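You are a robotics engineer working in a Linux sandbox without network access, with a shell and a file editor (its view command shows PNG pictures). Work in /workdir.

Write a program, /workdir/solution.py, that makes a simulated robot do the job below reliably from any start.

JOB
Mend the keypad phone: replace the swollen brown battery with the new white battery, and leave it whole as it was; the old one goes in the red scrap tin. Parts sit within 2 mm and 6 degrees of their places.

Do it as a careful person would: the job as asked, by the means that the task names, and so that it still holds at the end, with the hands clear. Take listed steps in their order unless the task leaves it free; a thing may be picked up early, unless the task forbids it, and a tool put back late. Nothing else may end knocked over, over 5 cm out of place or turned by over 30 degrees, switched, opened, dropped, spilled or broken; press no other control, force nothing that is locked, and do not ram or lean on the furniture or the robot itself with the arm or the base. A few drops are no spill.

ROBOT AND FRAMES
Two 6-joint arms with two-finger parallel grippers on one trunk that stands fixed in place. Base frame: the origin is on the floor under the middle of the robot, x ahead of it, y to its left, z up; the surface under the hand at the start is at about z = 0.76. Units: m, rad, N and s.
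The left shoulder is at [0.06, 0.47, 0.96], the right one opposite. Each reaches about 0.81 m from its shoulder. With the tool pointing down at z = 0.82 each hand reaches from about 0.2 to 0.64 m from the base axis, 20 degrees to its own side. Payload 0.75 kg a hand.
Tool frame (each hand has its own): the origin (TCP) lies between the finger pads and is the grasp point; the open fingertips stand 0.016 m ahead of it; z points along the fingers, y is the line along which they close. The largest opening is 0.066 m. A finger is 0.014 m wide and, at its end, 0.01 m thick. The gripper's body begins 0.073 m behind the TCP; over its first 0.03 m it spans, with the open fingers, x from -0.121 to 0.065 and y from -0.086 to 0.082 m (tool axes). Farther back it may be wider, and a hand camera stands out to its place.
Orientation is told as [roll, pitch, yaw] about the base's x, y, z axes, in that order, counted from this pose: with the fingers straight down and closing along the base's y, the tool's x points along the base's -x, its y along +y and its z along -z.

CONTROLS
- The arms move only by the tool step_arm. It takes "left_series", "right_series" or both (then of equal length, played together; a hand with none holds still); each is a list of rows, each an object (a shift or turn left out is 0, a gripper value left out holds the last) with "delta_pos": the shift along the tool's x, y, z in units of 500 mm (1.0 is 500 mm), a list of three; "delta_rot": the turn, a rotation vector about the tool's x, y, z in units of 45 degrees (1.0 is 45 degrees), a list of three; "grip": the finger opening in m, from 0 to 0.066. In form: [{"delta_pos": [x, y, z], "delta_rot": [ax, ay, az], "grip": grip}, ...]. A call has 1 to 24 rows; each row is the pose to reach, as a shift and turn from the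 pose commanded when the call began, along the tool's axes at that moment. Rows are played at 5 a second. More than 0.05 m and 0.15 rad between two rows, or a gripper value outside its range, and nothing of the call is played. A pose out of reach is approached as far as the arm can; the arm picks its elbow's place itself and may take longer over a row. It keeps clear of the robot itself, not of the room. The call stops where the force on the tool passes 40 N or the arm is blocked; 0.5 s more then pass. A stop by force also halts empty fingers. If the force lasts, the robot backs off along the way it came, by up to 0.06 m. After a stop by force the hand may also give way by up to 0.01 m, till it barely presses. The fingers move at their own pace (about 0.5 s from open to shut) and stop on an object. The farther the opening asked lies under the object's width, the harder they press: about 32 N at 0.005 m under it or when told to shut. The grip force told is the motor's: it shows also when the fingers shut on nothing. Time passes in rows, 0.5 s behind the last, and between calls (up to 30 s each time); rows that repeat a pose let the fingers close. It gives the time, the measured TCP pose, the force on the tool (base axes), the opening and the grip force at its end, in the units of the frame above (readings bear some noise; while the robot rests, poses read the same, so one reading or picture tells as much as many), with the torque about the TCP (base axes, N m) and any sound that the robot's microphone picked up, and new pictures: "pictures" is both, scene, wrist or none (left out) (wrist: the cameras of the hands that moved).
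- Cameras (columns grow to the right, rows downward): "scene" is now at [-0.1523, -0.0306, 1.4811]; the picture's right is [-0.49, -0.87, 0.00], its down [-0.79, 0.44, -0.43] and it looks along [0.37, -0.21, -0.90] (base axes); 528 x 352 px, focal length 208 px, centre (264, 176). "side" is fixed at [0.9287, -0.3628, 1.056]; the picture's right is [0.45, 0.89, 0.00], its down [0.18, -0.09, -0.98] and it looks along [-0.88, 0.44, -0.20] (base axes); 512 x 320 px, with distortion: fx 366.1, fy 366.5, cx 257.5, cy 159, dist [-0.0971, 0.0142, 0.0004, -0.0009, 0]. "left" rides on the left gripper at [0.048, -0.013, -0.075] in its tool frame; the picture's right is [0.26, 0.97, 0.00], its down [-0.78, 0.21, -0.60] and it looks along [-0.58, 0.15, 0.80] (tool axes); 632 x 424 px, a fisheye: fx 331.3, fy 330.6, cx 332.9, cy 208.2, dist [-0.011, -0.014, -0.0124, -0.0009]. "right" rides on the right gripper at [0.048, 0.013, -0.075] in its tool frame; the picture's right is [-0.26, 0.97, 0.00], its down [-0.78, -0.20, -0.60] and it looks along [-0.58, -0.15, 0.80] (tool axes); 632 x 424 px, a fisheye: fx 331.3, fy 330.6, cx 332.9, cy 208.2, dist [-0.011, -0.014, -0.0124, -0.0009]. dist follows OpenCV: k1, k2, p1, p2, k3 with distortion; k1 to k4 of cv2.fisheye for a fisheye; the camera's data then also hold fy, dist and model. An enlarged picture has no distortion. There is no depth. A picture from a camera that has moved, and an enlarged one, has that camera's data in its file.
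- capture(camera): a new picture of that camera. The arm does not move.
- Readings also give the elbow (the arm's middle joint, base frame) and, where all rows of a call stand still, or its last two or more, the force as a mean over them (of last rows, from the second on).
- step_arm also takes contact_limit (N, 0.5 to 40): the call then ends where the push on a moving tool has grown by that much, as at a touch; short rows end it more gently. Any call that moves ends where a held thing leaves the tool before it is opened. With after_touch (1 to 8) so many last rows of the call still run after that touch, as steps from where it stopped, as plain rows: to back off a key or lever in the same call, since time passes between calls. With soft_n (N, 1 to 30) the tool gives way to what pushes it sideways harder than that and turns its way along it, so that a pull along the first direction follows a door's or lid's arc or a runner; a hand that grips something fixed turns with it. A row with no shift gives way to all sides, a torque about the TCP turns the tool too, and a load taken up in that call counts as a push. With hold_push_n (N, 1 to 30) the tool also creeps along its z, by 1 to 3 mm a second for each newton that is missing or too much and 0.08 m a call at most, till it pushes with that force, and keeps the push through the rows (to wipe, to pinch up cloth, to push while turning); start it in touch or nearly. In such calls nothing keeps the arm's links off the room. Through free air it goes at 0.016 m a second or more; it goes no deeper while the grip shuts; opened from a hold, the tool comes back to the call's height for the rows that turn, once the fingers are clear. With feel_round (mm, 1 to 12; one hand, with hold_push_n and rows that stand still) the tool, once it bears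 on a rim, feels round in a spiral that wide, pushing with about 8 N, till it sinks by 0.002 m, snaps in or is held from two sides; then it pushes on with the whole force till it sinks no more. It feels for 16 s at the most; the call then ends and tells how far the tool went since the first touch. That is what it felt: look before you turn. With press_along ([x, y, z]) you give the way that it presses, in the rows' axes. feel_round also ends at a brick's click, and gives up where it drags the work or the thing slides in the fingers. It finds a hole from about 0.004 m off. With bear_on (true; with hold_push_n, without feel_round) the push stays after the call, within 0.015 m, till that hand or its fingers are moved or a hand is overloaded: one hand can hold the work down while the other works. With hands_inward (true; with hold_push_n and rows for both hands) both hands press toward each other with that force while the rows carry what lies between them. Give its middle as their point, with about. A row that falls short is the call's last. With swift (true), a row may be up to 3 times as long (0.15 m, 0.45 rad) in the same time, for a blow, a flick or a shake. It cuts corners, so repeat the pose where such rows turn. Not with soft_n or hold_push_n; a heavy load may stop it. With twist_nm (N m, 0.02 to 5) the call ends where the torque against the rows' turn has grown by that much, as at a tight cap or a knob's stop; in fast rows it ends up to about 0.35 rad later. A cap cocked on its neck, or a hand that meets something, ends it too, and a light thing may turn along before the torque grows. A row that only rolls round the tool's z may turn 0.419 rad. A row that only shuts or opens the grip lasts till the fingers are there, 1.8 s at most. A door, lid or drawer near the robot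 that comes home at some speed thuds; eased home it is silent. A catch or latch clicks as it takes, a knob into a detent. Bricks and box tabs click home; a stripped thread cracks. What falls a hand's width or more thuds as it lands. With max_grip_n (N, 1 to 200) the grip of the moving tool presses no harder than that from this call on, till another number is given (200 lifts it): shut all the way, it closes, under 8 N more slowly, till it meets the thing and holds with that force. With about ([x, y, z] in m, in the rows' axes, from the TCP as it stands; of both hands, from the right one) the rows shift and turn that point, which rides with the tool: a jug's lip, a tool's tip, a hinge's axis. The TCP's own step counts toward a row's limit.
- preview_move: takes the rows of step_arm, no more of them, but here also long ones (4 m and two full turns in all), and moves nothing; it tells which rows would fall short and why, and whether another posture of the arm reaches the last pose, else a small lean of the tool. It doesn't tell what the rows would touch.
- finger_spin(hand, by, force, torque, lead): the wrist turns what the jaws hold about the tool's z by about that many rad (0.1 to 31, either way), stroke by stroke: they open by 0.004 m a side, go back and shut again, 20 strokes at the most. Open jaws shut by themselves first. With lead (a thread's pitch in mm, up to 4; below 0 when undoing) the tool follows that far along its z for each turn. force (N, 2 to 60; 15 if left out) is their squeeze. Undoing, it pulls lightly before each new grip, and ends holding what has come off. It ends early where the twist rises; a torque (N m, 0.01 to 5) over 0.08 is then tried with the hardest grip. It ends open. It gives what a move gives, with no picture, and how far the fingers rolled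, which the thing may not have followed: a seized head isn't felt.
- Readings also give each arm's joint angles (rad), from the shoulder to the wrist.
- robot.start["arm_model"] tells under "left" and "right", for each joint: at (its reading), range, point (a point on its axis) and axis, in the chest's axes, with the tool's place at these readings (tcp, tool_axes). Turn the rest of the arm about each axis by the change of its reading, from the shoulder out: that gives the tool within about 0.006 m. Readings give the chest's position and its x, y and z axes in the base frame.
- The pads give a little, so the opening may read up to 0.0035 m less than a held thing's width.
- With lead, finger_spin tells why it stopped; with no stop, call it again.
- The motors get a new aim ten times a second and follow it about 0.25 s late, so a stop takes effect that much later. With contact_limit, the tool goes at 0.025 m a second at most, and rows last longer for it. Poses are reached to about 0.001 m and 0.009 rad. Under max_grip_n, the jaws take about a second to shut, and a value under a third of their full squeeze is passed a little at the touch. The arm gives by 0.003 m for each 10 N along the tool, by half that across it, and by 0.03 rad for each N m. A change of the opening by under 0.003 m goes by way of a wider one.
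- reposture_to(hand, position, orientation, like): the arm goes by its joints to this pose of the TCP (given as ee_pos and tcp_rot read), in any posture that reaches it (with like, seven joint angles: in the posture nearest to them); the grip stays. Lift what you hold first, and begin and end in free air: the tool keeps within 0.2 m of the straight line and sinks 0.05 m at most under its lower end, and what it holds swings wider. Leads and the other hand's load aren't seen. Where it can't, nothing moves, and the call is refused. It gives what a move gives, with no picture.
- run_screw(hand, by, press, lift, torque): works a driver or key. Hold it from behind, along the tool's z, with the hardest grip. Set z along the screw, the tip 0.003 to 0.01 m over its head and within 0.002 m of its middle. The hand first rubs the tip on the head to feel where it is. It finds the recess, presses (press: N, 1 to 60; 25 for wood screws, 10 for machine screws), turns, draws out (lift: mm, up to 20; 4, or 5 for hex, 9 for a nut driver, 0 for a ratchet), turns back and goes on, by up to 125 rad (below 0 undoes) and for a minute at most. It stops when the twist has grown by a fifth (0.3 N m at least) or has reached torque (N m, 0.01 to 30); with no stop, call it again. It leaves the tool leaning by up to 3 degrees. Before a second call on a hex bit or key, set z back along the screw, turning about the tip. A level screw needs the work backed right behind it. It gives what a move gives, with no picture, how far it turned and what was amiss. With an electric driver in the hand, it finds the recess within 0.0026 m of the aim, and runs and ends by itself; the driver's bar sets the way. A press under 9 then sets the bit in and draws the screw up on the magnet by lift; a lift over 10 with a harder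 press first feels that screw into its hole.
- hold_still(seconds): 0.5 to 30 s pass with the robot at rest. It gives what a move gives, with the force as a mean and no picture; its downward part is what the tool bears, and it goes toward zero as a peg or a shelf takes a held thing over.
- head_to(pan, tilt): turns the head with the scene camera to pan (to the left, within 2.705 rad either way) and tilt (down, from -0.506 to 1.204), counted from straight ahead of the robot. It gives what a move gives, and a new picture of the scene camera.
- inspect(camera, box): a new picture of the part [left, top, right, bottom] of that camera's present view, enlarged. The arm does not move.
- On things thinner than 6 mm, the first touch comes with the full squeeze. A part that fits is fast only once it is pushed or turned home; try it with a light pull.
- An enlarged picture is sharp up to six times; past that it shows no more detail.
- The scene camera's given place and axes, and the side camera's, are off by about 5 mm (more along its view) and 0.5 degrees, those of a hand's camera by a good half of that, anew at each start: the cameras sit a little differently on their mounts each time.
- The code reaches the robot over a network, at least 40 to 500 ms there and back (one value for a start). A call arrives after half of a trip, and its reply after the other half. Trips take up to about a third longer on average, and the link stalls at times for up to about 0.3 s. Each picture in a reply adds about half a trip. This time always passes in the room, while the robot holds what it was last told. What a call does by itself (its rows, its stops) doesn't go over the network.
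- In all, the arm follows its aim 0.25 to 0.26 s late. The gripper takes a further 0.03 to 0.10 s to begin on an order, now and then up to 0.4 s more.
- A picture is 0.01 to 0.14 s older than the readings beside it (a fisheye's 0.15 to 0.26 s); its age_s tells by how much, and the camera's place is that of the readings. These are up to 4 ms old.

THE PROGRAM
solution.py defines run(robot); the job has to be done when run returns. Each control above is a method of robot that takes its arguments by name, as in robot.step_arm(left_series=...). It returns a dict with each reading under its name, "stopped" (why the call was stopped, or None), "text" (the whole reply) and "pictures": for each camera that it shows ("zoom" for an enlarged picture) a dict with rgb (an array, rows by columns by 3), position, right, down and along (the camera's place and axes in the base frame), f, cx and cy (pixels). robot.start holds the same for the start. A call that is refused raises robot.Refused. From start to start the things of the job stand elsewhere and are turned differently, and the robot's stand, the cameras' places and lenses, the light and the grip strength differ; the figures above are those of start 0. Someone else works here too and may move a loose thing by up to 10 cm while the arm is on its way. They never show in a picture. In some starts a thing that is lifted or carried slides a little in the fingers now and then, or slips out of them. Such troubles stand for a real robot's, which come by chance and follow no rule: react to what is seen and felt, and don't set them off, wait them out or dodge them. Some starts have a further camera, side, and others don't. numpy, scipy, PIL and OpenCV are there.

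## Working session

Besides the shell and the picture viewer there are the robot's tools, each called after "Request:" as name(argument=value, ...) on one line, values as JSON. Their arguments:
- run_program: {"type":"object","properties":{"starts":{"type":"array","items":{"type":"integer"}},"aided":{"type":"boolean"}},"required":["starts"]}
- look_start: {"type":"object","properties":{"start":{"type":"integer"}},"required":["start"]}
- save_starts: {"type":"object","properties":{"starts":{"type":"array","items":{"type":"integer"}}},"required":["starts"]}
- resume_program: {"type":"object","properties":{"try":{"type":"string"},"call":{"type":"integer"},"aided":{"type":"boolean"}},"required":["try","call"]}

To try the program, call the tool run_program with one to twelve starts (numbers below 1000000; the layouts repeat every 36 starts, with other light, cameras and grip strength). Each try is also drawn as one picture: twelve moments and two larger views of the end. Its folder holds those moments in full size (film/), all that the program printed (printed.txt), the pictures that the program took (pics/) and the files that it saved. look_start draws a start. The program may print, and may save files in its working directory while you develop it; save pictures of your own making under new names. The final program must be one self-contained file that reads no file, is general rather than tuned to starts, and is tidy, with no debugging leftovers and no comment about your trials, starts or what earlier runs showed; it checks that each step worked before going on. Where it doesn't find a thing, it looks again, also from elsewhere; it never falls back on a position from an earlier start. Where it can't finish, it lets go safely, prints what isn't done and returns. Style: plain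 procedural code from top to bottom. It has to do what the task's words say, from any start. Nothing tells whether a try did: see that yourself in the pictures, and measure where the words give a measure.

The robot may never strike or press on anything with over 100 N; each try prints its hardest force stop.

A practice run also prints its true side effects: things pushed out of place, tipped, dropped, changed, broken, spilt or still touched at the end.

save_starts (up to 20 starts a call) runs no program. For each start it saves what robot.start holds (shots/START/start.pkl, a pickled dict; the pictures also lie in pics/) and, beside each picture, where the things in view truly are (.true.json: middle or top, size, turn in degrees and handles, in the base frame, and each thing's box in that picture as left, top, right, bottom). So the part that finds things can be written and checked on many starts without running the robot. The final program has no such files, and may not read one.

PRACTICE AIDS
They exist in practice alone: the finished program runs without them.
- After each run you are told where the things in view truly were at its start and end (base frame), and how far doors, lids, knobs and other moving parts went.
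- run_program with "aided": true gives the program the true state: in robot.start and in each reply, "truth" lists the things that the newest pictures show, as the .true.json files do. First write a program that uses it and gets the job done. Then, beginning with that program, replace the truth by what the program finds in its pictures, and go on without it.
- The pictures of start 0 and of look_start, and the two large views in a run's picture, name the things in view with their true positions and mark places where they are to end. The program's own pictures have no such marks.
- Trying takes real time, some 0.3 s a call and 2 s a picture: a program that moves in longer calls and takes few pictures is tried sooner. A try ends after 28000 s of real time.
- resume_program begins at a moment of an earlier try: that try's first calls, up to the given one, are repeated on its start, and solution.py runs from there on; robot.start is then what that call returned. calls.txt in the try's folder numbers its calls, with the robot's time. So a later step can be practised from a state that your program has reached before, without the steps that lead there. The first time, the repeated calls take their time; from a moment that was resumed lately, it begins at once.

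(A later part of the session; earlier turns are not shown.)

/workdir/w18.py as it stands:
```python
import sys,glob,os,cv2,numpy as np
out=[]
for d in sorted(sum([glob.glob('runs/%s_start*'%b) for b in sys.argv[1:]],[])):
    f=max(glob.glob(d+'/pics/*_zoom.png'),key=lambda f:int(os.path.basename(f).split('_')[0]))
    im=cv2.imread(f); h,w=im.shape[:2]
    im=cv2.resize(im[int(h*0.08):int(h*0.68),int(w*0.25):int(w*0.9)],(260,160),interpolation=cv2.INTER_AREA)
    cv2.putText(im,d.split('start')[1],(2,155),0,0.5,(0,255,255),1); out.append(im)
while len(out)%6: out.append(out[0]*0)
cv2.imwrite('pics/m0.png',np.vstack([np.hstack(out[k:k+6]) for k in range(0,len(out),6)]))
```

View /workdir/pics/m0.png

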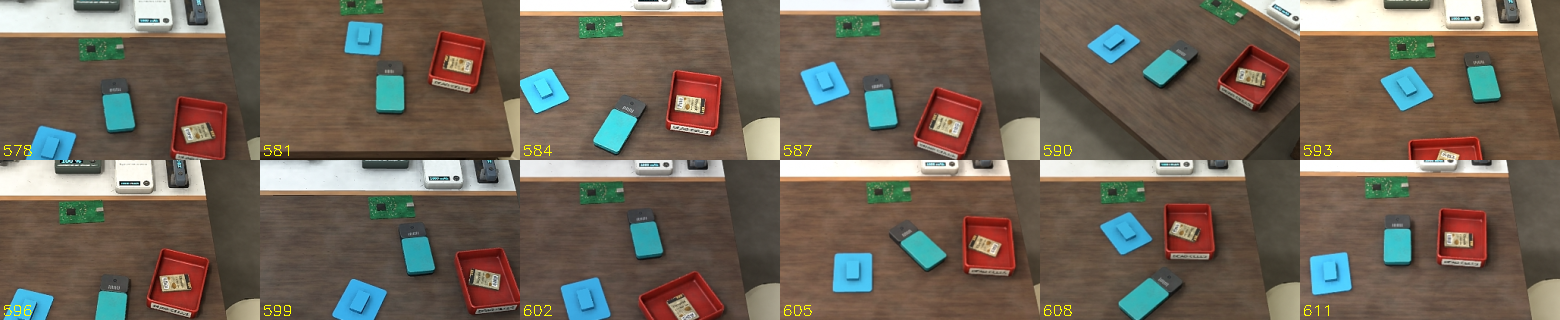

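Request:
run_program(starts=[612,615,618,621,624,627,630,633,636,639,642,645])

```text
start 612: the program ran to its end; ended at 429 s after 168 calls; force stops 0; side effects: none; picture: runs/083_start612/film.png
truly, at the start (base frame, m): black keypad phone middle [0.432, -0.051, 0.768], turned -119.0 degrees; new white battery middle [0.302, -0.066, 0.763], turned 111.0 degrees; teal battery cover middle [0.415, -0.042, 0.772], turned -119.0 degrees; tin top [0.342, -0.183, 0.764], turned -106.0 degrees; red scrap tin middle [0.342, -0.183, 0.774], turned -106.0 degrees; battery rest middle [0.295, 0.046, 0.766], turned -96.0 degrees; soldering iron power button middle [0.625, -0.215, 0.796], slid to -0.0 (shut 0.0, open 0.002); power bank button middle [0.614, -0.145, 0.779], slid to -0.0 (shut 0.0, open 0.002); cordless soldering iron middle [0.692, -0.215, 0.786], turned 0.0 degrees; soldering iron rest middle [0.674, -0.215, 0.774], turned 0.0 degrees; charging board middle [0.55, -0.01, 0.763], turned -86.0 degrees; wireless power bank middle [0.695, -0.12, 0.769], turned -90.0 degrees
truly, at the end (base frame, m): black keypad phone middle [0.432, -0.054, 0.768], turned -118.0 degrees; new white battery middle [0.415, -0.044, 0.77], turned -118.0 degrees; teal battery cover middle [0.416, -0.045, 0.772], turned -119.0 degrees; swollen brown battery middle [0.35, -0.184, 0.767], turned 163.0 degrees; tin top [0.35, -0.182, 0.764], turned -106.0 degrees; red scrap tin middle [0.35, -0.182, 0.774], turned -106.0 degrees; red opened phone middle [0.535, 0.32, 0.764], turned -90.0 degrees; battery rest middle [0.295, 0.046, 0.766], turned -96.0 degrees; soldering iron power button middle [0.625, -0.215, 0.796], slid to -0.0 (shut 0.0, open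 0.002); power bank button middle [0.614, -0.145, 0.779], slid to -0.0 (shut 0.0, open 0.002); cordless soldering iron middle [0.692, -0.215, 0.786], turned 0.0 degrees; hot plate power button middle [0.693, 0.298, 0.791], slid to -0.0 (shut 0.0, open 0.002); gold back cover middle [0.68, 0.405, 0.763], turned -4.0 degrees
truly, parts that move: soldering iron power button slides from 0 (shut) to 2 (open) mm: -0 at the start, -0 to -0 on the way, -0 at the end; power bank button slides from 0 (shut) to 2 (open) mm: -0 at the start, -0 to -0 on the way, -0 at the end; hot plate power button slides from 0 (shut) to 2 (open) mm: -0 at the start, -0 to -0 on the way, -0 at the end; charger power button slides from 0 (shut) to 2 (open) mm: -0 at the start, -0 to -0 on the way, -0 at the end; charger lid turns from 0 (shut) to 105 (open) degrees: -0 at the start, -0 to -0 on the way, -0 at the end; hot plate dial turns from -50 (shut) to 50 (open) degrees: -50 at the start, -50 to -50 on the way, -50 at the end
The phone is mended.

start 615: the program ran to its end; ended at 447 s after 201 calls; force stops 0; side effects: none; picture: runs/083_start615/film.png
truly, at the start (base frame, m): black keypad phone middle [0.476, -0.069, 0.768], turned -125.0 degrees; new white battery middle [0.531, 0.109, 0.765], turned -51.0 degrees; teal battery cover middle [0.461, -0.058, 0.772], turned -125.0 degrees; tin top [0.384, -0.135, 0.764], turned 56.0 degrees; red scrap tin middle [0.384, -0.135, 0.774], turned 56.0 degrees; soldering iron power button middle [0.573, -0.382, 0.796], slid to -0.0 (shut 0.0, open 0.002); battery rest middle [0.557, 0.046, 0.766], turned -111.0 degrees; power bank button middle [0.615, -0.324, 0.779], slid to -0.0 (shut 0.0, open 0.002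); cordless soldering iron middle [0.621, -0.429, 0.786], turned -45.0 degrees; soldering iron rest middle [0.607, -0.416, 0.774], turned -45.0 degrees; charging board middle [0.665, -0.184, 0.763], turned -131.0 degrees
truly, at the end (base frame, m): black keypad phone middle [0.478, -0.066, 0.768], turned -127.0 degrees; new white battery middle [0.462, -0.054, 0.77], turned -127.0 degrees; teal battery cover middle [0.464, -0.055, 0.772], turned -127.0 degrees; swollen brown battery middle [0.387, -0.134, 0.767], turned -57.0 degrees; tin top [0.384, -0.135, 0.764], turned 56.0 degrees; red scrap tin middle [0.384, -0.135, 0.774], turned 56.0 degrees; soldering iron power button middle [0.573, -0.382, 0.796], slid to -0.0 (shut 0.0, open 0.002); cordless soldering iron middle [0.621, -0.429, 0.786], turned -45.0 degrees; power bank button middle [0.615, -0.324, 0.779], slid to -0.0 (shut 0.0, open 0.002); soldering iron rest middle [0.607, -0.416, 0.774], turned -45.0 degrees; wireless power bank middle [0.69, -0.364, 0.769], turned -135.0 degrees
truly, parts that move: soldering iron power button slides from 0 (shut) to 2 (open) mm: -0 at the start, -0 to -0 on the way, -0 at the end; power bank button slides from 0 (shut) to 2 (open) mm: -0 at the start, -0 to -0 on the way, -0 at the end; charger power button slides from 0 (shut) to 2 (open) mm: -0 at the start, -0 to -0 on the way, -0 at the end; charger lid turns from 0 (shut) to 105 (open) degrees: -0 at the start, -0 to -0 on the way, -0 at the end; hot plate dial turns from -50 (shut) to 50 (open) degrees: -50 at the start, -50 to -50 on the way, -50 at the end
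The phone is mended.

start 618: the program ran to its end; ended at 510 s after 231 calls; force stops 0; side effects: none; picture: runs/083_start618/film.png
truly, at the start (base frame, m): black keypad phone middle [0.365, -0.085, 0.768], turned -86.0 degrees; new white battery middle [0.382, 0.06, 0.766], turned -96.0 degrees; teal battery cover middle [0.346, -0.087, 0.772], turned -86.0 degrees; tin top [0.357, -0.183, 0.764], turned -86.0 degrees; battery rest middle [0.333, 0.084, 0.766], turned -86.0 degrees; red scrap tin middle [0.357, -0.183, 0.774], turned -86.0 degrees; power bank button middle [0.664, -0.145, 0.779], slid to -0.0 (shut 0.0, open 0.002); cordless soldering iron middle [0.742, -0.215, 0.786], turned 0.0 degrees; soldering iron rest middle [0.724, -0.215, 0.774], turned 0.0 degrees; charging board middle [0.6, -0.01, 0.763], turned -86.0 degrees
truly, at the end (base frame, m): black keypad phone middle [0.365, -0.084, 0.768], turned -86.0 degrees; new white battery middle [0.345, -0.085, 0.77], turned -86.0 degrees; teal battery cover middle [0.346, -0.085, 0.772], turned -86.0 degrees; swollen brown battery middle [0.354, -0.18, 0.767], turned 162.0 degrees; tin top [0.357, -0.182, 0.764], turned -86.0 degrees; red scrap tin middle [0.357, -0.182, 0.774], turned -86.0 degrees; battery rest middle [0.332, 0.084, 0.766], turned -86.0 degrees; red opened phone middle [0.585, 0.32, 0.764], turned -90.0 degrees
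truly, parts that move: power bank button slides from 0 (shut) to 2 (open) mm: -0 at the start, -0 to -0 on the way, -0 at the end; charger lid turns from 0 (shut) to 105 (open) degrees: -0 at the start, -0 to -0 on the way, -0 at the end; hot plate dial turns from -50 (shut) to 50 (open) degrees: -50 at the start, -50 to -50 on the way, -50 at the end
The phone is mended.

start 621: the program ran to its end; ended at 535 s after 209 calls; force stops 0; side effects: none; picture: runs/083_start621/film.png
truly, at the start (base frame, m): black keypad phone middle [0.393, -0.058, 0.768], turned -101.0 degrees; new white battery middle [0.433, 0.087, 0.766], turned -147.0 degrees; teal battery cover middle [0.375, -0.055, 0.772], turned -101.0 degrees; tin top [0.327, -0.176, 0.764], turned -77.0 degrees; battery rest middle [0.395, 0.058, 0.766], turned -62.0 degrees; red scrap tin middle [0.327, -0.176, 0.774], turned -77.0 degrees; charging board middle [0.55, -0.01, 0.763], turned -86.0 degrees; power bank button middle [0.614, -0.145, 0.779], slid to -0.0 (shut 0.0, open 0.002); red opened phone middle [0.535, 0.32, 0.764], turned -90.0 degrees; cordless soldering iron middle [0.692, -0.215, 0.786], turned 0.0 degrees; soldering iron rest middle [0.674, -0.215, 0.774], turned 0.0 degrees; hot plate dial middle [0.685, 0.172, 0.788], turned to -50.0 degrees (shut -50.0, open 50.0); charger power button middle [0.677, -0.032, 0.785], slid to -0.0 (shut 0.0, open 0.002)
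truly, at the end (base frame, m): black keypad phone middle [0.392, -0.059, 0.768], turned -102.0 degrees; new white battery middle [0.372, -0.054, 0.77], turned -102.0 degrees; teal battery cover middle [0.374, -0.055, 0.772], turned -102.0 degrees; swollen brown battery middle [0.328, -0.174, 0.767], turned 171.0 degrees; tin top [0.328, -0.176, 0.764], turned -77.0 degrees; red scrap tin middle [0.328, -0.176, 0.774], turned -77.0 degrees; red opened phone middle [0.535, 0.32, 0.764], turned -90.0 degrees; battery rest middle [0.395, 0.058, 0.766], turned -62.0 degrees; power bank button middle [0.614, -0.145, 0.779], slid to -0.0 (shut 0.0, open 0.002); cordless soldering iron middle [0.692, -0.215, 0.786], turned 0.0 degrees; hot plate power button middle [0.693, 0.298, 0.791], slid to -0.0 (shut 0.0, open 0.002); gold back cover middle [0.68, 0.405, 0.763], turned -4.0 degrees
truly, parts that move: power bank button slides from 0 (shut) to 2 (open) mm: -0 at the start, -0 to -0 on the way, -0 at the end; hot plate dial turns from -50 (shut) to 50 (open) degrees: -50 at the start, -50 to -50 on the way, -50 at the end; charger power button slides from 0 (shut) to 2 (open) mm: -0 at the start, -0 to -0 on the way, -0 at the end; hot plate power button slides from 0 (shut) to 2 (open) mm: -0 at the start, -0 to -0 on the way, -0 at the end; charger lid turns from 0 (shut) to 105 (open) degrees: -0 at the start, -0 to -0 on the way, -0 at the end
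Setback: the left arm stopped short: stopped in row 10 (left hand): the held thing left the tool; the commanded pose is now the measured one
The phone is mended.

start 624: the program ran to its end; ended at 536 s after 224 calls; force stops 0; side effects: none; picture: runs/083_start624/film.png
truly, at the start (base frame, m): black keypad phone middle [0.471, -0.179, 0.768], turned -64.0 degrees; new white battery middle [0.436, -0.1, 0.763], turned -38.0 degrees; teal battery cover middle [0.454, -0.187, 0.772], turned -64.0 degrees; tin top [0.31, -0.144, 0.764], turned -1.0 degrees; battery rest middle [0.318, 0.05, 0.766], turned -91.0 degrees; red scrap tin middle [0.31, -0.144, 0.774], turned -1.0 degrees; charging board middle [0.6, -0.01, 0.763], turned -86.0 degrees; cordless soldering iron middle [0.742, -0.215, 0.786], turned 0.0 degrees; red opened phone middle [0.585, 0.32, 0.764], turned -90.0 degrees; soldering iron rest middle [0.724, -0.215, 0.774], turned 0.0 degrees
truly, at the end (base frame, m): black keypad phone middle [0.47, -0.167, 0.768], turned -59.0 degrees; new white battery middle [0.452, -0.177, 0.77], turned -59.0 degrees; teal battery cover middle [0.454, -0.176, 0.772], turned -59.0 degrees; swollen brown battery middle [0.308, -0.143, 0.767], turned -90.0 degrees; tin top [0.313, -0.141, 0.764], turned -1.0 degrees; red scrap tin middle [0.313, -0.141, 0.774], turned -1.0 degrees; red opened phone middle [0.585, 0.32, 0.764], turned -90.0 degrees; battery rest middle [0.318, 0.05, 0.766], turned -91.0 degrees
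truly, parts that move: soldering iron power button slides from 0 (shut) to 2 (open) mm: -0 at the start, -0 to -0 on the way, -0 at the end; power bank button slides from 0 (shut) to 2 (open) mm: -0 at the start, -0 to -0 on the way, -0 at the end; charger lid turns from 0 (shut) to 105 (open) degrees: -0 at the start, -0 to -0 on the way, -0 at the end; hot plate dial turns from -50 (shut) to 50 (open) degrees: -50 at the start, -50 to -50 on the way, -50 at the end; charger power button slides from 0 (shut) to 2 (open) mm: -0 at the start, -0 to -0 on the way, -0 at the end; hot plate power button slides from 0 (shut) to 2 (open) mm: -0 at the start, -0 to -0 on the way, -0 at the end
The phone is mended.

start 627: the program ran to its end; ended at 496 s after 211 calls; force stops 0; side effects: none; picture: runs/083_start627/film.png
truly, at the start (base frame, m): black keypad phone middle [0.382, 0.041, 0.768], turned -73.0 degrees; new white battery middle [0.482, 0.009, 0.763], turned -1.0 degrees; teal battery cover middle [0.364, 0.035, 0.772], turned -73.0 degrees; tin top [0.464, -0.093, 0.764], turned -92.0 degrees; red scrap tin middle [0.464, -0.093, 0.774], turned -92.0 degrees; battery rest middle [0.42, 0.147, 0.766], turned -76.0 degrees
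truly, at the end (base frame, m): black keypad phone middle [0.379, 0.04, 0.768], turned -70.0 degrees; new white battery middle [0.36, 0.033, 0.77], turned -70.0 degrees; teal battery cover middle [0.362, 0.034, 0.772], turned -70.0 degrees; swollen brown battery middle [0.46, -0.095, 0.767], turned -3.0 degrees; tin top [0.464, -0.093, 0.764], turned -92.0 degrees; battery rest middle [0.42, 0.147, 0.766], turned -76.0 degrees; red scrap tin middle [0.464, -0.093, 0.774], turned -92.0 degrees; red opened phone middle [0.635, 0.42, 0.764], turned -90.0 degrees
truly, parts that move: power bank button slides from 0 (shut) to 2 (open) mm: -0 at the start, -0 to -0 on the way, -0 at the end; charger power button slides from 0 (shut) to 2 (open) mm: -0 at the start, -0 to -0 on the way, -0 at the end; charger lid turns from 0 (shut) to 105 (open) degrees: -0 at the start, -0 to -0 on the way, -0 at the end; hot plate dial turns from -50 (shut) to 50 (open) degrees: -50 at the start, -50 to -50 on the way, -50 at the end; soldering iron power button slides from 0 (shut) to 2 (open) mm: -0 at the start, -0 to -0 on the way, -0 at the end
The phone is mended.

start 630: the program ran to its end; ended at 563 s after 221 calls; force stops 0; side effects: none; picture: runs/083_start630/film.png
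truly, at the start (base frame, m): black keypad phone middle [0.339, -0.015, 0.768], turned -86.0 degrees; new white battery middle [0.425, 0.17, 0.765], turned -163.0 degrees; teal battery cover middle [0.32, -0.016, 0.772], turned -86.0 degrees; tin top [0.372, -0.133, 0.764], turned -94.0 degrees; red scrap tin middle [0.372, -0.133, 0.774], turned -94.0 degrees; battery rest middle [0.429, 0.103, 0.766], turned -113.0 degrees; charging board middle [0.55, 0.04, 0.763], turned -86.0 degrees
truly, at the end (base frame, m): black keypad phone middle [0.338, -0.018, 0.768], turned -90.0 degrees; new white battery middle [0.318, -0.018, 0.77], turned -90.0 degrees; teal battery cover middle [0.32, -0.018, 0.772], turned -90.0 degrees; swollen brown battery middle [0.377, -0.128, 0.767], turned -2.0 degrees; tin top [0.373, -0.13, 0.764], turned -95.0 degrees; red opened phone middle [0.535, 0.37, 0.764], turned -90.0 degrees; red scrap tin middle [0.373, -0.13, 0.774], turned -95.0 degrees; battery rest middle [0.429, 0.103, 0.766], turned -113.0 degrees; hot plate power button middle [0.693, 0.348, 0.791], slid to -0.0 (shut 0.0, open 0.002); gold back cover middle [0.68, 0.455, 0.763], turned -4.0 degrees
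truly, parts that move: hot plate power button slides from 0 (shut) to 2 (open) mm: -0 at the start, -0 to -0 on the way, -0 at the end; power bank button slides from 0 (shut) to 2 (open) mm: -0 at the start, -0 to -0 on the way, -0 at the end; charger power button slides from 0 (shut) to 2 (open) mm: -0 at the start, -0 to -0 on the way, -0 at the end; charger lid turns from 0 (shut) to 105 (open) degrees: -0 at the start, -0 to -0 on the way, -0 at the end; hot plate dial turns from -50 (shut) to 50 (open) degrees: -50 at the start, -50 to -50 on the way, -50 at the end
The phone is mended.

start 633: the program ran to its end; ended at 517 s after 224 calls; force stops 0; side effects: none; picture: runs/083_start633/film.png
truly, at the start (base frame, m): black keypad phone middle [0.388, 0.029, 0.768], turned -96.0 degrees; new white battery middle [0.417, 0.121, 0.763], turned -43.0 degrees; teal battery cover middle [0.37, 0.031, 0.772], turned -96.0 degrees; tin top [0.467, -0.089, 0.764], turned -84.0 degrees; red scrap tin middle [0.467, -0.089, 0.774], turned -84.0 degrees; battery rest middle [0.538, 0.138, 0.766], turned -63.0 degrees
truly, at the end (base frame, m): black keypad phone middle [0.395, 0.029, 0.768], turned -97.0 degrees; new white battery middle [0.375, 0.032, 0.77], turned -97.0 degrees; teal battery cover middle [0.377, 0.032, 0.772], turned -97.0 degrees; swollen brown battery middle [0.48, -0.082, 0.767], turned -16.0 degrees; tin top [0.467, -0.089, 0.764], turned -84.0 degrees; red scrap tin middle [0.467, -0.089, 0.774], turned -84.0 degrees; battery rest middle [0.538, 0.138, 0.766], turned -63.0 degrees; red opened phone middle [0.635, 0.42, 0.764], turned -90.0 degrees
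truly, parts that move: power bank button slides from 0 (shut) to 2 (open) mm: -0 at the start, -0 to -0 on the way, -0 at the end; charger power button slides from 0 (shut) to 2 (open) mm: -0 at the start, -0 to -0 on the way, -0 at the end; charger lid turns from 0 (shut) to 105 (open) degrees: -0 at the start, -0 to -0 on the way, -0 at the end; hot plate dial turns from -50 (shut) to 50 (open) degrees: -50 at the start, -50 to -50 on the way, -50 at the end; soldering iron power button slides from 0 (shut) to 2 (open) mm: -0 at the start, -0 to -0 on the way, -0 at the end
The phone is mended.

start 636: the program ran to its end; ended at 470 s after 215 calls; force stops 0; side effects: none; picture: runs/083_start636/film.png
truly, at the start (base frame, m): black keypad phone middle [0.396, 0.056, 0.768], turned -94.0 degrees; new white battery middle [0.515, 0.035, 0.763], turned 139.0 degrees; teal battery cover middle [0.377, 0.057, 0.772], turned -94.0 degrees; tin top [0.428, -0.086, 0.764], turned -69.0 degrees; red scrap tin middle [0.428, -0.086, 0.774], turned -69.0 degrees; battery rest middle [0.409, 0.168, 0.766], turned -106.0 degrees; charging board middle [0.65, 0.09, 0.763], turned -86.0 degrees
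truly, at the end (base frame, m): black keypad phone middle [0.395, 0.051, 0.768], turned -95.0 degrees; new white battery middle [0.375, 0.053, 0.77], turned -95.0 degrees; teal battery cover middle [0.377, 0.053, 0.772], turned -95.0 degrees; swollen brown battery middle [0.427, -0.083, 0.767], turned -160.0 degrees; tin top [0.428, -0.085, 0.764], turned -69.0 degrees; battery rest middle [0.409, 0.168, 0.766], turned -106.0 degrees; red scrap tin middle [0.428, -0.085, 0.774], turned -69.0 degrees; red opened phone middle [0.635, 0.42, 0.764], turned -90.0 degrees
truly, parts that move: power bank button slides from 0 (shut) to 2 (open) mm: -0 at the start, -0 to -0 on the way, -0 at the end; charger lid turns from 0 (shut) to 105 (open) degrees: -0 at the start, -0 to -0 on the way, -0 at the end; hot plate dial turns from -50 (shut) to 50 (open) degrees: -50 at the start, -50 to -50 on the way, -50 at the end; charger power button slides from 0 (shut) to 2 (open) mm: -0 at the start, -0 to -0 on the way, -0 at the end
The phone is mended.

start 639: the program ran to its end; ended at 525 s after 242 calls; force stops 0; side effects: none; picture: runs/083_start639/film.png
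truly, at the start (base frame, m): black keypad phone middle [0.452, -0.047, 0.768], turned -91.0 degrees; new white battery middle [0.331, -0.16, 0.763], turned -81.0 degrees; teal battery cover middle [0.434, -0.047, 0.772], turned -91.0 degrees; tin top [0.477, -0.161, 0.764], turned -61.0 degrees; battery rest middle [0.313, 0.052, 0.766], turned -100.0 degrees; red scrap tin middle [0.477, -0.161, 0.774], turned -61.0 degrees; charging board middle [0.6, -0.01, 0.763], turned -86.0 degrees; soldering iron power button middle [0.675, -0.215, 0.796], slid to -0.0 (shut 0.0, open 0.002); power bank button middle [0.664, -0.145, 0.779], slid to -0.0 (shut 0.0, open 0.002); cordless soldering iron middle [0.742, -0.215, 0.786], turned 0.0 degrees; red opened phone middle [0.585, 0.32, 0.764], turned -90.0 degrees; soldering iron rest middle [0.724, -0.215, 0.774], turned 0.0 degrees; charger power button middle [0.727, -0.032, 0.785], slid to -0.0 (shut 0.0, open 0.002); hot plate dial middle [0.735, 0.172, 0.788], turned to -50.0 degrees (shut -50.0, open 50.0)
truly, at the end (base frame, m): black keypad phone middle [0.454, -0.043, 0.768], turned -86.0 degrees; new white battery middle [0.435, -0.044, 0.77], turned -86.0 degrees; teal battery cover middle [0.436, -0.044, 0.772], turned -86.0 degrees; swollen brown battery middle [0.479, -0.157, 0.767], turned 28.0 degrees; tin top [0.477, -0.161, 0.764], turned -61.0 degrees; red scrap tin middle [0.477, -0.161, 0.774], turned -61.0 degrees; red opened phone middle [0.585, 0.32, 0.764], turned -90.0 degrees; battery rest middle [0.313, 0.052, 0.766], turned -100.0 degrees; soldering iron power button middle [0.675, -0.215, 0.796], slid to -0.0 (shut 0.0, open 0.002)
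truly, parts that move: soldering iron power button slides from 0 (shut) to 2 (open) mm: -0 at the start, -0 to -0 on the way, -0 at the end; power bank button slides from 0 (shut) to 2 (open) mm: -0 at the start, -0 to -0 on the way, -0 at the end; charger power button slides from 0 (shut) to 2 (open) mm: -0 at the start, -0 to -0 on the way, -0 at the end; hot plate dial turns from -50 (shut) to 50 (open) degrees: -50 at the start, -50 to -50 on the way, -50 at the end; charger lid turns from 0 (shut) to 105 (open) degrees: -0 at the start, -0 to -0 on the way, -0 at the end
The phone is mended.

start 642: the program ran to its end; ended at 549 s after 234 calls; force stops 0; side effects: none; picture: runs/083_start642/film.png
truly, at the start (base frame, m): black keypad phone middle [0.338, -0.027, 0.768], turned -74.0 degrees; new white battery middle [0.385, 0.128, 0.765], turned 164.0 degrees; teal battery cover middle [0.32, -0.032, 0.772], turned -74.0 degrees; tin top [0.352, -0.137, 0.764], turned -88.0 degrees; red scrap tin middle [0.352, -0.137, 0.774], turned -88.0 degrees; battery rest middle [0.445, 0.131, 0.766], turned -112.0 degrees; charging board middle [0.6, 0.04, 0.763], turned -86.0 degrees
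truly, at the end (base frame, m): black keypad phone middle [0.332, -0.029, 0.768], turned -78.0 degrees; new white battery middle [0.313, -0.033, 0.77], turned -78.0 degrees; teal battery cover middle [0.314, -0.033, 0.772], turned -78.0 degrees; swollen brown battery middle [0.357, -0.137, 0.767], turned 1.0 degrees; tin top [0.355, -0.135, 0.764], turned -88.0 degrees; red scrap tin middle [0.355, -0.135, 0.774], turned -88.0 degrees; battery rest middle [0.445, 0.131, 0.766], turned -112.0 degrees; red opened phone middle [0.585, 0.37, 0.764], turned -90.0 degrees
truly, parts that move: power bank button slides from 0 (shut) to 2 (open) mm: -0 at the start, -0 to -0 on the way, -0 at the end; charger lid turns from 0 (shut) to 105 (open) degrees: -0 at the start, -0 to -0 on the way, -0 at the end; hot plate dial turns from -50 (shut) to 50 (open) degrees: -50 at the start, -50 to -50 on the way, -50 at the end; charger power button slides from 0 (shut) to 2 (open) mm: -0 at the start, -0 to -0 on the way, -0 at the end; soldering iron power button slides from 0 (shut) to 2 (open) mm: -0 at the start, -0 to -0 on the way, -0 at the end
The phone is mended.

start 645: the program ran to its end; ended at 705 s after 267 calls; force stops 0; side effects: none; picture: runs/083_start645/film.png
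truly, at the start (base frame, m): black keypad phone middle [0.463, -0.058, 0.768], turned -140.0 degrees; new white battery middle [0.492, 0.078, 0.763], turned 145.0 degrees; teal battery cover middle [0.451, -0.044, 0.772], turned -140.0 degrees; tin top [0.407, -0.167, 0.764], turned -116.0 degrees; red scrap tin middle [0.407, -0.167, 0.774], turned -116.0 degrees; battery rest middle [0.569, 0.027, 0.766], turned -110.0 degrees
truly, at the end (base frame, m): black keypad phone middle [0.464, -0.062, 0.768], turned -137.0 degrees; new white battery middle [0.451, -0.047, 0.77], turned -137.0 degrees; teal battery cover middle [0.451, -0.048, 0.772], turned -137.0 degrees; swollen brown battery middle [0.406, -0.168, 0.767], turned 176.0 degrees; tin top [0.406, -0.165, 0.764], turned -116.0 degrees; red scrap tin middle [0.406, -0.165, 0.774], turned -116.0 degrees; soldering iron power button middle [0.573, -0.382, 0.796], slid to -0.0 (shut 0.0, open 0.002); cordless soldering iron middle [0.62, -0.43, 0.786], turned -45.0 degrees; power bank button middle [0.614, -0.325, 0.779], slid to -0.0 (shut 0.0, open 0.002); soldering iron rest middle [0.607, -0.416, 0.774], turned -45.0 degrees; wireless power bank middle [0.689, -0.364, 0.769], turned -135.0 degrees
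truly, parts that move: soldering iron power button slides from 0 (shut) to 2 (open) mm: -0 at the start, -0 to -0 on the way, -0 at the end; power bank button slides from 0 (shut) to 2 (open) mm: -0 at the start, -0 to -0 on the way, -0 at the end; charger lid turns from 0 (shut) to 105 (open) degrees: -0 at the start, -0 to -0 on the way, -0 at the end; hot plate dial turns from -50 (shut) to 50 (open) degrees: -50 at the start, -50 to -50 on the way, -50 at the end
Setback: the right arm stopped short: stopped in row 10 (right hand): the held thing left the tool; the commanded pose is now the measured one
Setback: the new battery is not where it was
The phone is mended.
```

```bash
cd /workdir; export OMP_NUM_THREADS=1; python3 w18.py 083; sed -n 745,1130p final.py
```

```text
    """The hand's picture of the points P. It also notes how the load sits in the fingers, and masks the load out."""
    if not hand['load']:
        return hand_picture(robot, hand, P)
    thing, T = hand['load'], hand['pose'] @ hand['held']
    pic = hand_picture(robot, hand, np.vstack([P, apply(T, corners(thing, 0.006))]))
    found, share = follow(pic, thing, T, (0.003, 0.03), 0.012)
    if share < 0.45 or not has_hold(hand, thing):
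        raise Setback(f"the {thing['name']} does not sit in the fingers as it should")
    hand['held'] = inv(hand['pose']) @ found
    if not near(hand['held'], inv(hand['hold']), 0.02, 0.22):
        raise Setback(f"the {thing['name']} has slid too far in the fingers")
    return without(pic, thing, found, 0.0006)


def look(robot, hand, thing, guess, rough=False):
    """The thing's pose as the hand's camera sees it. Shut fingers hide much of it, so less has to show then."""
    pic = peer(robot, hand, apply(guess, corners(thing, 0.03 if rough else 0.008)))
    T, share = make_out(pic, thing, guess) if rough else follow(pic, thing, guess, (0.0015, 0.008), 0.025)
    if share < (0.62 if rough else 0.35 if hand['opening'] < 0.005 else 0.5):
        SOUGHT.append((thing['name'], guess))
        raise Setback(f"the {thing['name']} is not where it was")
    PLACES[thing['name']] = T
    return T


def sits(robot, hand, phone, body, part, place, slack):
    """Whether a part has its place on the phone, each told by its edges. The hand goes where it sees the head, too."""
    hold = hand['hold']
    move(robot, hand, phone @ frame([0.03 if hold[0, 0] > 0 else 0, 0, HOVER]) @ hold, 0.012, WIDE)
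    pic = peer(robot, hand, apply(phone, corners(WHOLE, 0.008)))
    phone, share = track(pic, body, phone, (0.0015, 0.008))
    found, part_share = track(pic, part, phone @ place, (0.0015, 0.03))
    # Blur makes a bright part look larger, and so nearer: a miss along the line of sight counts half.
    miss, ray = gap(phone @ place, found), found[:3, 3] - pic['place'][:3, 3]
    miss[:3] -= 0.5 * ray * (ray @ miss[:3]) / (ray @ ray)
    return share > 0.55 and part_share > 0.7 and near(frame(miss[:3], turn(miss[3:])), np.eye(4), slack, 30 * slack)


# ---------------------------------------------------------------- finding things on the bench

def park(robot, hand):
    """Draws the hand back and takes it out of the scene camera's view."""
    if hand['parked']:
        return
    rest = frame([0.30, 0.36 * hand['side'], TABLE + 0.22], DOWN)
    back = (TABLE + 0.08 - hand['pose'][2, 3]) / -hand['pose'][2, 2]
    if back > 0.005:
        move(robot, hand, hand['pose'] @ frame([0, 0, -back]), 0.015)
    move(robot, hand, rest, 0.04, WIDE)
    note(robot.reposture_to(hand=hand['name'], position=rest[:3, 3].tolist(), orientation=[0, 0, 0],
                            like=np.insert(joints_for(hand, rest), 2, 0).tolist()))
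    hand.update(aim=between(rest, hand['pose'], 0.5), parked=True)
    find_camera(robot, hand)


def pictures(robot, view, T):
    """The view of the bench and, as more are asked for, a closer one around T and each hand's, which count less."""
    yield view
    yield scene_picture(robot, T, 0.34, 0.4)
    for hand in HANDS.values():
        half = np.array([[x, y * hand['side'], 0] for x in (-0.2, 0.2) for y in (-0.08, 0.3)])
        move(robot, hand, frame([0.27, 0.1 * hand['side'], TABLE + 0.27], DOWN), 0.04)
        pic = hand_picture(robot, hand, apply(BENCH, half))
        park(robot, hand)
        yield dict(pic, weight=0.85)


def find(robot, view, forms, sure):
    """Which of its forms a thing has, and its pose on the table. In doubt it looks again, also from elsewhere,
    and then favours the place where a hand saw it last and shuns those where one has sought it in vain."""
    name, matches = forms[0]['name'], []
    last = PLACES.get(name, BENCH)
    for pic in pictures(robot, view, last):
        for T, reach in [(last, 0.055), (BENCH, 0.28)] + [(last, 0.13)] * (pic is not view):
            matches += [(*spy(pic, form, on_table(form, T), reach), form) for form in forms]
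        score, T, form = max(matches, key=lambda match: match[0])
        if score > sure:
            return form, T
    matches = [(score + 0.15 * (name in PLACES and near(T, on_table(form, last), 0.06)), T, form)
               for score, T, form in matches]
    matches = [(score - 0.08 * sum(sought == name and near(T, place, 0.035) for sought, place in SOUGHT), T, form)
               for score, T, form in matches if score > 0.75 * sure]
    if not matches:
        raise Setback(f'the {name} is not to be seen')
    _, T, form = max(matches, key=lambda match: match[0])
    return form, T


def survey(robot):
    """The view of the whole bench. It also finds the tin."""
    view = scene_picture(robot, BENCH, 0.46, 0.64)
    PLACES['tin'] = find(robot, view, [TIN], 0.4)[1]
    return view


def find_part(robot, view, thing):
    """The pose of the cover or of a battery. Near where a hand saw it last, it is taken to be turned as it was then."""
    T = find(robot, view, [thing], 0.7)[1]
    last = PLACES.get(thing['name'], T)
    return frame(T[:3, 3], last[:3, :3]) if near(T, last, 0.06) else turned_like(T, last)


def is_scrapped(view):
    """Whether the old battery's beige, a third of its face or more, shows inside the tin's rim."""
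    C = overhead(view, PLACES['tin'], 0.1, 0.002)[0][31:70, 24:77]
    return np.sum((hues(C) == DULL) & (C[..., 2] > 0)) > 150


def find_in_bay(battery, phone):
    """A battery that the scene shows over the bay, loose unless it lies in it, and its pose as a hand saw it turned."""
    T = phone @ BAY
    last = PLACES.get(battery['name'], T)
    if near(T, last, 0.045):
        T = frame(T[:3, 3], last[:3, :3])
    return dict(battery, loose=not near(T, phone @ BAY, 0.005, 0.3)), T


# ---------------------------------------------------------------- room and reach

def hand_balls(T, opening):
    """The hand at a pose, or at each of many, as balls (x, y, z, radius), the fingers' fourteen first."""
    y = opening / 2
    finger = [(0, y + 0.003, 0.009, 0.007), (0.003, y + 0.006, 0, 0.009), (0.002, y + 0.011, -0.014, 0.015)]
    finger += [(x, y + 0.016, z, 0.016) for x in (-0.014, 0.015) for z in (-0.034, -0.052)]
    body = [(0, y, -0.085, 0.023) for y in np.linspace(-0.064, 0.064, 7)]
    body += [(-0.028, 0, -0.092, 0.02), (0.025, 0, -0.092, 0.02)]
    for y in (-0.013, 0.013):
        body += [(0.048, y, -0.082, 0.015), (-0.103, y, -0.111, 0.021), (-0.08, y, -0.121, 0.021),
                 (-0.055, y, -0.122, 0.021)]
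    wrist = [(-0.008, 0, -0.115, 0.04), (-0.008, 0, -0.15, 0.04), (0, 0, -0.195, 0.038)]
    B = np.vstack([finger, np.multiply(finger, [1, -1, 1, 1]), body, wrist])
    return np.insert(apply(T, B[:, :3]), 3, B[:, 3], axis=-1)


def arm_balls(hand, T, opening):
    elbow, wrist = forward(hand, joints_for(hand, T))[2][2:4]
    return np.vstack([hand_balls(T, opening), np.linspace([*elbow, 0.036], [*wrist, 0.036], 7)])


def clearance(A, B):
    return (np.linalg.norm(A[:, None, :3] - B[:, :3], axis=2) - A[:, None, 3] - B[:, 3]).min()


def lack(value, ample, least):
    """A cost: zero for an ample value, rising to one at the least that will do, and unfit below that."""
    short = np.maximum(0, (ample - value) / (ample - least))
    return short ** 2 + UNFIT * (short > 1)


def strain(hand, T, opening):
    """How ill a pose, or each of many, suits the arm: by its joints and its room to the table, tin and trunk."""
    q, B = joints_for(hand, T), hand_balls(T, opening)
    P, radius = B[..., :3], B[..., 3]
    in_tin = apply(inv(PLACES['tin']), P)
    outside = np.abs(in_tin[..., :2]) - TIN['box'][1:3] + 0.0015
    to_wall = np.linalg.norm(np.maximum(outside, 0), axis=-1) + np.minimum(outside.max(-1), 0)
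    to_trunk = np.linalg.norm(np.maximum(P[..., ::2] - [0.17, 0.83], 0), axis=-1)
    return (lack(q[..., 2], 1.2, 0.55) + lack(q[..., 4], 0.6, 0.3) + lack(leeway(hand, q), 0.3, 0.1)
            + lack((P[..., 2] - radius)[..., 14:].min(-1) - TABLE, 0.055, 0.035)
            + lack((np.hypot(to_wall, np.maximum(in_tin[..., 2], 0)) - radius).min(-1), 0.012, -0.012)
            + lack((to_trunk - radius).min(-1), 0.04, 0.005))


def hold_strain(hand, thing, T, hold):
    opening = span(thing, hold) + SLACK
    return np.maximum(strain(hand, T @ hold, opening), strain(hand, raised(T @ hold, HOVER), opening))


def carry_strain(hand, thing, T, goals, hold):
    """The strain at each goal and on the level way there from T, on which no joint may go the long way round."""
    way = [level(heading(T) + u * swing(T, goals), T[:3, 3] + u * (goals[..., :3, 3] - T[:3, 3]))
           for u in np.linspace(0, 1, 4)]
    way = raised(np.array(way), 0.04) @ hold
    stride = np.abs(np.diff(joints_for(hand, way), axis=0)).max((0, -1))
    midway = strain(hand, way[1:3], span(thing, hold)).max(0)
    return np.maximum(hold_strain(hand, thing, goals, hold), midway) + lack(-stride, -0.5, -2)


def failures(hand, hold):
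    """The cost of trying once more what has gone wrong."""
    return 0.05 * len(hand['failed']) + 0.12 * sum(near(hold, other, 0.012, 0.2) for other in hand['failed']) ** 2


def cells(P):
    """Where points lie in the bench's overhead picture."""
    return np.clip(np.round((P[..., :2] - BENCH[:2, 3] + 0.3) / 0.003), 0, 200).astype(np.int32)


def at(chart, P):
    """What a chart of the bench holds at these points."""
    c = cells(P)
    return chart[c[..., 1], c[..., 0]]


def off_table(view, depth):
    """A chart of the floor around the browner table, as it shows at this depth. It takes in the legs and a margin."""
    C, shown = overhead(view, raised(BENCH, -depth), 0.3, 0.003)
    grey = cv2.blur(C[..., 1], (3, 3)) > np.percentile(C[shown & bare(C), 1], 20) + 0.033
    regions = cv2.connectedComponents(np.pad(grey | ~shown, 1, constant_values=True).astype(np.uint8))[1]
    floor = (regions == regions[0, 0])[1:-1, 1:-1].astype(np.uint8)
    disc = cv2.getStructuringElement(cv2.MORPH_ELLIPSE, (25, 25))
    return cv2.distanceTransform(1 - cv2.morphologyEx(floor, cv2.MORPH_CLOSE, disc), cv2.DIST_L2, 3) < 3


def room_on_bench(view, vacated):
    """A chart of the distance to the nearest thing or edge. The place within the vacated corners counts as free."""
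    free = bare(overhead(view, BENCH, 0.3, 0.003)[0]).astype(np.uint8)
    if vacated is not None:
        cv2.fillConvexPoly(free, cv2.convexHull(cells(vacated)), 1)
    free[off_table(view, 0) | off_table(view, THICKNESS)] = 0
    return cv2.distanceTransform(free, cv2.DIST_L2, 3) * 0.003


def free_spots(view, thing, T):
    """Poses for a thing that now lies at T, on bare table within reach and with room for the fingers, with costs."""
    room = room_on_bench(view, apply(T, corners(thing, 0.012)) if thing['name'] == 'phone' else None)
    grid = np.meshgrid(np.arange(0.275, 0.61, 0.015), np.arange(-0.21, 0.22, 0.015), YAWS)
    x, y, yaw = (v.ravel() for v in grid)
    spots = level(heading(T) + yaw, np.c_[x, y, 0 * x + TABLE + thing['box'][3]])
    fingers = [[thing['grips'][0], side * (thing['box'][2] + 0.012), 0] for side in (-1, 1)]
    cost = lack(at(room, apply(spots, np.vstack([footprint(thing), fingers]))).min(1), 0.03, 0.008)
    cost += 1.65 * lack(-x, -0.44, -0.62) + 2 * np.hypot(x - T[0, 3], y - T[1, 3]) + 0.1 * (1 - np.cos(yaw))
    best = np.argsort(cost)[:4000]
    return spots[best], cost[best]


# ---------------------------------------------------------------- plans

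def tips_at(p, R):
    """The tool's pose with the fingertips at p, turned by R from straight down."""
    return frame(p, R @ DOWN) @ frame(-TIP)


def touching(p, R):
    """Likewise, with the lowest corner of the shut fingertips at p."""
    return tips_at(p, R) @ frame(np.tanh(10 * (R @ DOWN)[2]) * [0.007, 0.005, 0])


def leaning(p, ways):
    """Such poses that lean more or less toward each of these ways."""
    return np.array([touching(p, turn(lean * np.array([-np.sin(way), np.cos(way), 0])) @ turn([0, 0, way + yaw]))
                     for way in ways for lean in np.radians([12, 24, 36]) for yaw in np.radians([-45, 0, 45])])


def holds(thing):
    """The ways to hold a thing by its sides, as the tool's poses in its frame, each after its cost."""
    ways = []
    for k, x in enumerate(thing['grips']):
        for flip in (0, np.pi):
            for pitch in (-0.6, -0.45, -0.3, -0.15, 0, 0.15, 0.3, 0.45):
                cost = 2 * k + pitch ** 2
                if flip:
                    cost += 0.15
                elif thing is COVER:
                    cost += lack(pitch, 0.1, -0.2)  # the camera has to see the phone's head past the cover
                tips = [x, 0, 0.007 * abs(np.sin(pitch)) - thing['depth']]
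                ways.append((cost, tips_at(tips, turn([0, 0, flip]) @ turn([0, pitch, 0]))))
    return ways


def ways_to_hold(thing, poses):
    """The hands and holds that suit a thing at one of these poses, the best first, each after its cost."""
    ways = [(cost + failures(hand, hold) + hold_strain(hand, thing, poses, hold).min(), hand, hold)
            for hand in HANDS.values() for cost, hold in holds(thing)]
    return sorted((way for way in ways if way[0] < UNFIT), key=lambda way: way[0])


def difficulty(thing, T):
    """The cost of the best way to hold a thing at T, or a high one if there is none."""
    return min((way[0] for way in ways_to_hold(thing, T)), default=4)


def best_way(thing, T):
    ways = ways_to_hold(thing, T)
    if not ways:
        raise Setback('no hand reaches there')
    return ways[0][1:]


def ways_to_take(view, thing, T, anywhere):
    """The ways to hold a thing at T, by the fingers' room beside its middle or, if anywhere will do, near its ends."""
    C = overhead(view, raised(BENCH, T[2, 3] - TABLE), 0.3, 0.003)[0]
    on_rest = cv2.blur((hues(C) == BLUISH) * 1.0, (3, 3)) > 0.1
    rest = spy(view, REST, on_table(REST, T), 0.1)[1]

    def crowding(P):
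        on_block = (np.abs(apply(inv(rest), P)[:, :2]) < BLOCK).all(1)
        return np.where(at(on_rest, P), 2 * on_block, at(~bare(C), P)).mean()

    length = thing['box'][1] - thing['box'][0]
    sites = [(0, np.eye(4))]
    if anywhere:
        sites += [(0.6, frame([u * length, 0, 0])) for u in (-0.3, 0.3)]
    if anywhere and length + SLACK < WIDE:
        sites.append((0.6, level(np.pi / 2)))
    ways = []
    for extra, site in sites:
        finger = np.array([[thing['grips'][0] + x, span(thing, site) / 2 + y, 0]
                           for x in (-0.006, 0, 0.006) for y in (0.008, 0.012, 0.016)])
        extra += 2.5 * max(crowding(apply(T @ site, finger * [1, side, 1])) for side in (-1, 1))
        ways += [(cost + extra + failures(hand, site @ hold) - failures(hand, hold), hand, site @ hold)
                 for cost, hand, hold in ways_to_hold(thing, T @ site)]
    return sorted(ways, key=lambda way: way[0])


def plan_opening(phones, costs):
    """The cost, the best of these poses of the phone, a hand and hold for its cover, a hand and pose for its head."""
    leans = leaning(ON_HEAD, np.radians(np.arange(-90, 91, 15)))
    pinning = {name: np.array([0.5 * strain(hand, phones @ lean, 0) + failures(hand, lean) for lean in leans])
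               for name, hand in HANDS.items()}
    plans = [(UNFIT,)]
    for cost, hold in holds(COVER):
        swept = np.vstack([hand_balls(raised(hold, u * HOVER), span(COVER, hold) + SLACK) for u in (0, 0.5, 1)])
        crowding = lack(np.array([clearance(swept, hand_balls(lean, 0)) for lean in leans]), 0.035, 0.015)
        for worker, holder in ((HANDS['left'], HANDS['right']), (HANDS['right'], HANDS['left'])):
            working = costs + cost + failures(worker, hold) + hold_strain(worker, COVER, phones, hold)
            total = working + pinning[holder['name']] + crowding[:, None]
            j, k = np.unravel_index(total.argmin(), total.shape)
            worker_balls = arm_balls(worker, raised(phones[k] @ hold, 0.02), WIDE)
            if clearance(worker_balls, arm_balls(holder, phones[k] @ leans[j], 0)) > 0.012:
                plans.append((total.min(), phones[k], worker, hold, holder, leans[j]))
    return min(plans, key=lambda plan: plan[0])


def plan_shift(view, phone):
    """The cost, and a hand, hold and spot to move the phone to where both hands can work on it."""
    spots, costs = free_spots(view, WHOLE, phone)
    plans = [(UNFIT,)]
    for cost, hand, hold in ways_to_hold(WHOLE, phone)[:3]:
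        moving = costs + 0.5 * (cost + carry_strain(hand, WHOLE, phone, spots, hold))
        easy = np.argsort(moving + 4 * np.abs(spots[:, 1, 3]))[:400]
        total, *plan = plan_opening(spots[easy], moving[easy])
        if plan:
            plans.append((total, hand, hold, plan[0]))
    return min(plans, key=lambda plan: plan[0])


def plan_stop(view, thing, T, ways, goals):
    """The cost, and a hand, hold and free spot to lay a thing down so that it can be taken from there to a goal."""
    spots, costs = free_spots(view, thing, T)
    onward = 4.5 + 10 * np.linalg.norm(spots[:, :2, 3] - goals[0, :2, 3], axis=1)  # by way of a further stop
    endings = ways_to_hold(thing, goals)
    for hand in HANDS.values():
        for cost, _, hold in [way for way in endings if way[1] is hand][:4]:
            goal = goals[hold_strain(hand, thing, goals, hold).argmin()]
            onward = np.minimum(onward, cost + carry_strain(hand, thing, goal, spots, hold))
    plans = [(UNFIT / 2, None, None, None)]
    for cost, hand, hold in ways[:6]:
        total = cost + costs + onward + 0.5 * carry_strain(hand, thing, T, spots, hold)
        plans.append((total.min(), hand, hold, spots[total.argmin()]))
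    return min(plans, key=lambda plan: plan[0])


def plan_carry(view, thing, T, goals, direct=True):
    """A hand and hold to take a thing, a spot to lay it down, and its goal: None where it must stop at the spot."""
    by_spot, *stop = plan_stop(view, thing, T, ways_to_take(view, thing, T, thing['loose']), goals)
    ways = ways_to_take(view, thing, T, False) if direct else []
    costs = np.array([cost + carry_strain(hand, thing, T, goals, hold) for cost, hand, hold in ways])
    if ways and costs.min() < by_spot + 0.4:
        j, k = np.unravel_index(costs.argmin(), costs.shape)
        _, hand, hold = ways[j]
        spot = plan_stop(view, thing, goals[k], [ways[j]], goals)[3]
        return hand, hold, T if spot is None else spot, goals[k]
    if not stop[0]:
        if thing['loose']:
            MISSED[:] = [thing, thing]
        raise Setback(f"the {thing['name']} is out of reach")
    return *stop, None


def plan_drag(view, thing, T):
    """A hand, its pose on a thing, and a goal a little way over bare table at which the thing is easier to grip."""
    room = room_on_bench(view, apply(T, corners(thing, 0.004)))
    goals = around(on_table(thing, T), 0.05)
    swept = np.hstack([apply(around(on_table(thing, T), distance), footprint(thing)) for distance in (0.03, 0.05)])
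    costs = 10 * np.exp(-at(room, swept) / 0.008).mean(1) + 5 * np.linalg.norm(goals[:, :2, 3] - BENCH[:2, 3], axis=1)
    costs += [difficulty(thing, goal) for goal in goals]
    goal, leans, plans = goals[costs.argmin()], leaning([0, 0, 0], YAWS), []
    for hand in HANDS.values():
        costs = np.max([strain(hand, raised(T @ leans, HOVER), WIDE), *strain(hand, [[T], [goal]] @ leans, 0)], 0)
        costs += 2 * (1 + leans[:, 2, 2]) + [failures(hand, lean) for lean in leans]
        plans.append((costs.min(), hand, leans[costs.argmin()], goal))
    cost, *plan = min(plans, key=lambda plan: plan[0])
    if cost > UNFIT:
        raise Setback(f"no finger reaches the {thing['name']}")
    return plan
```

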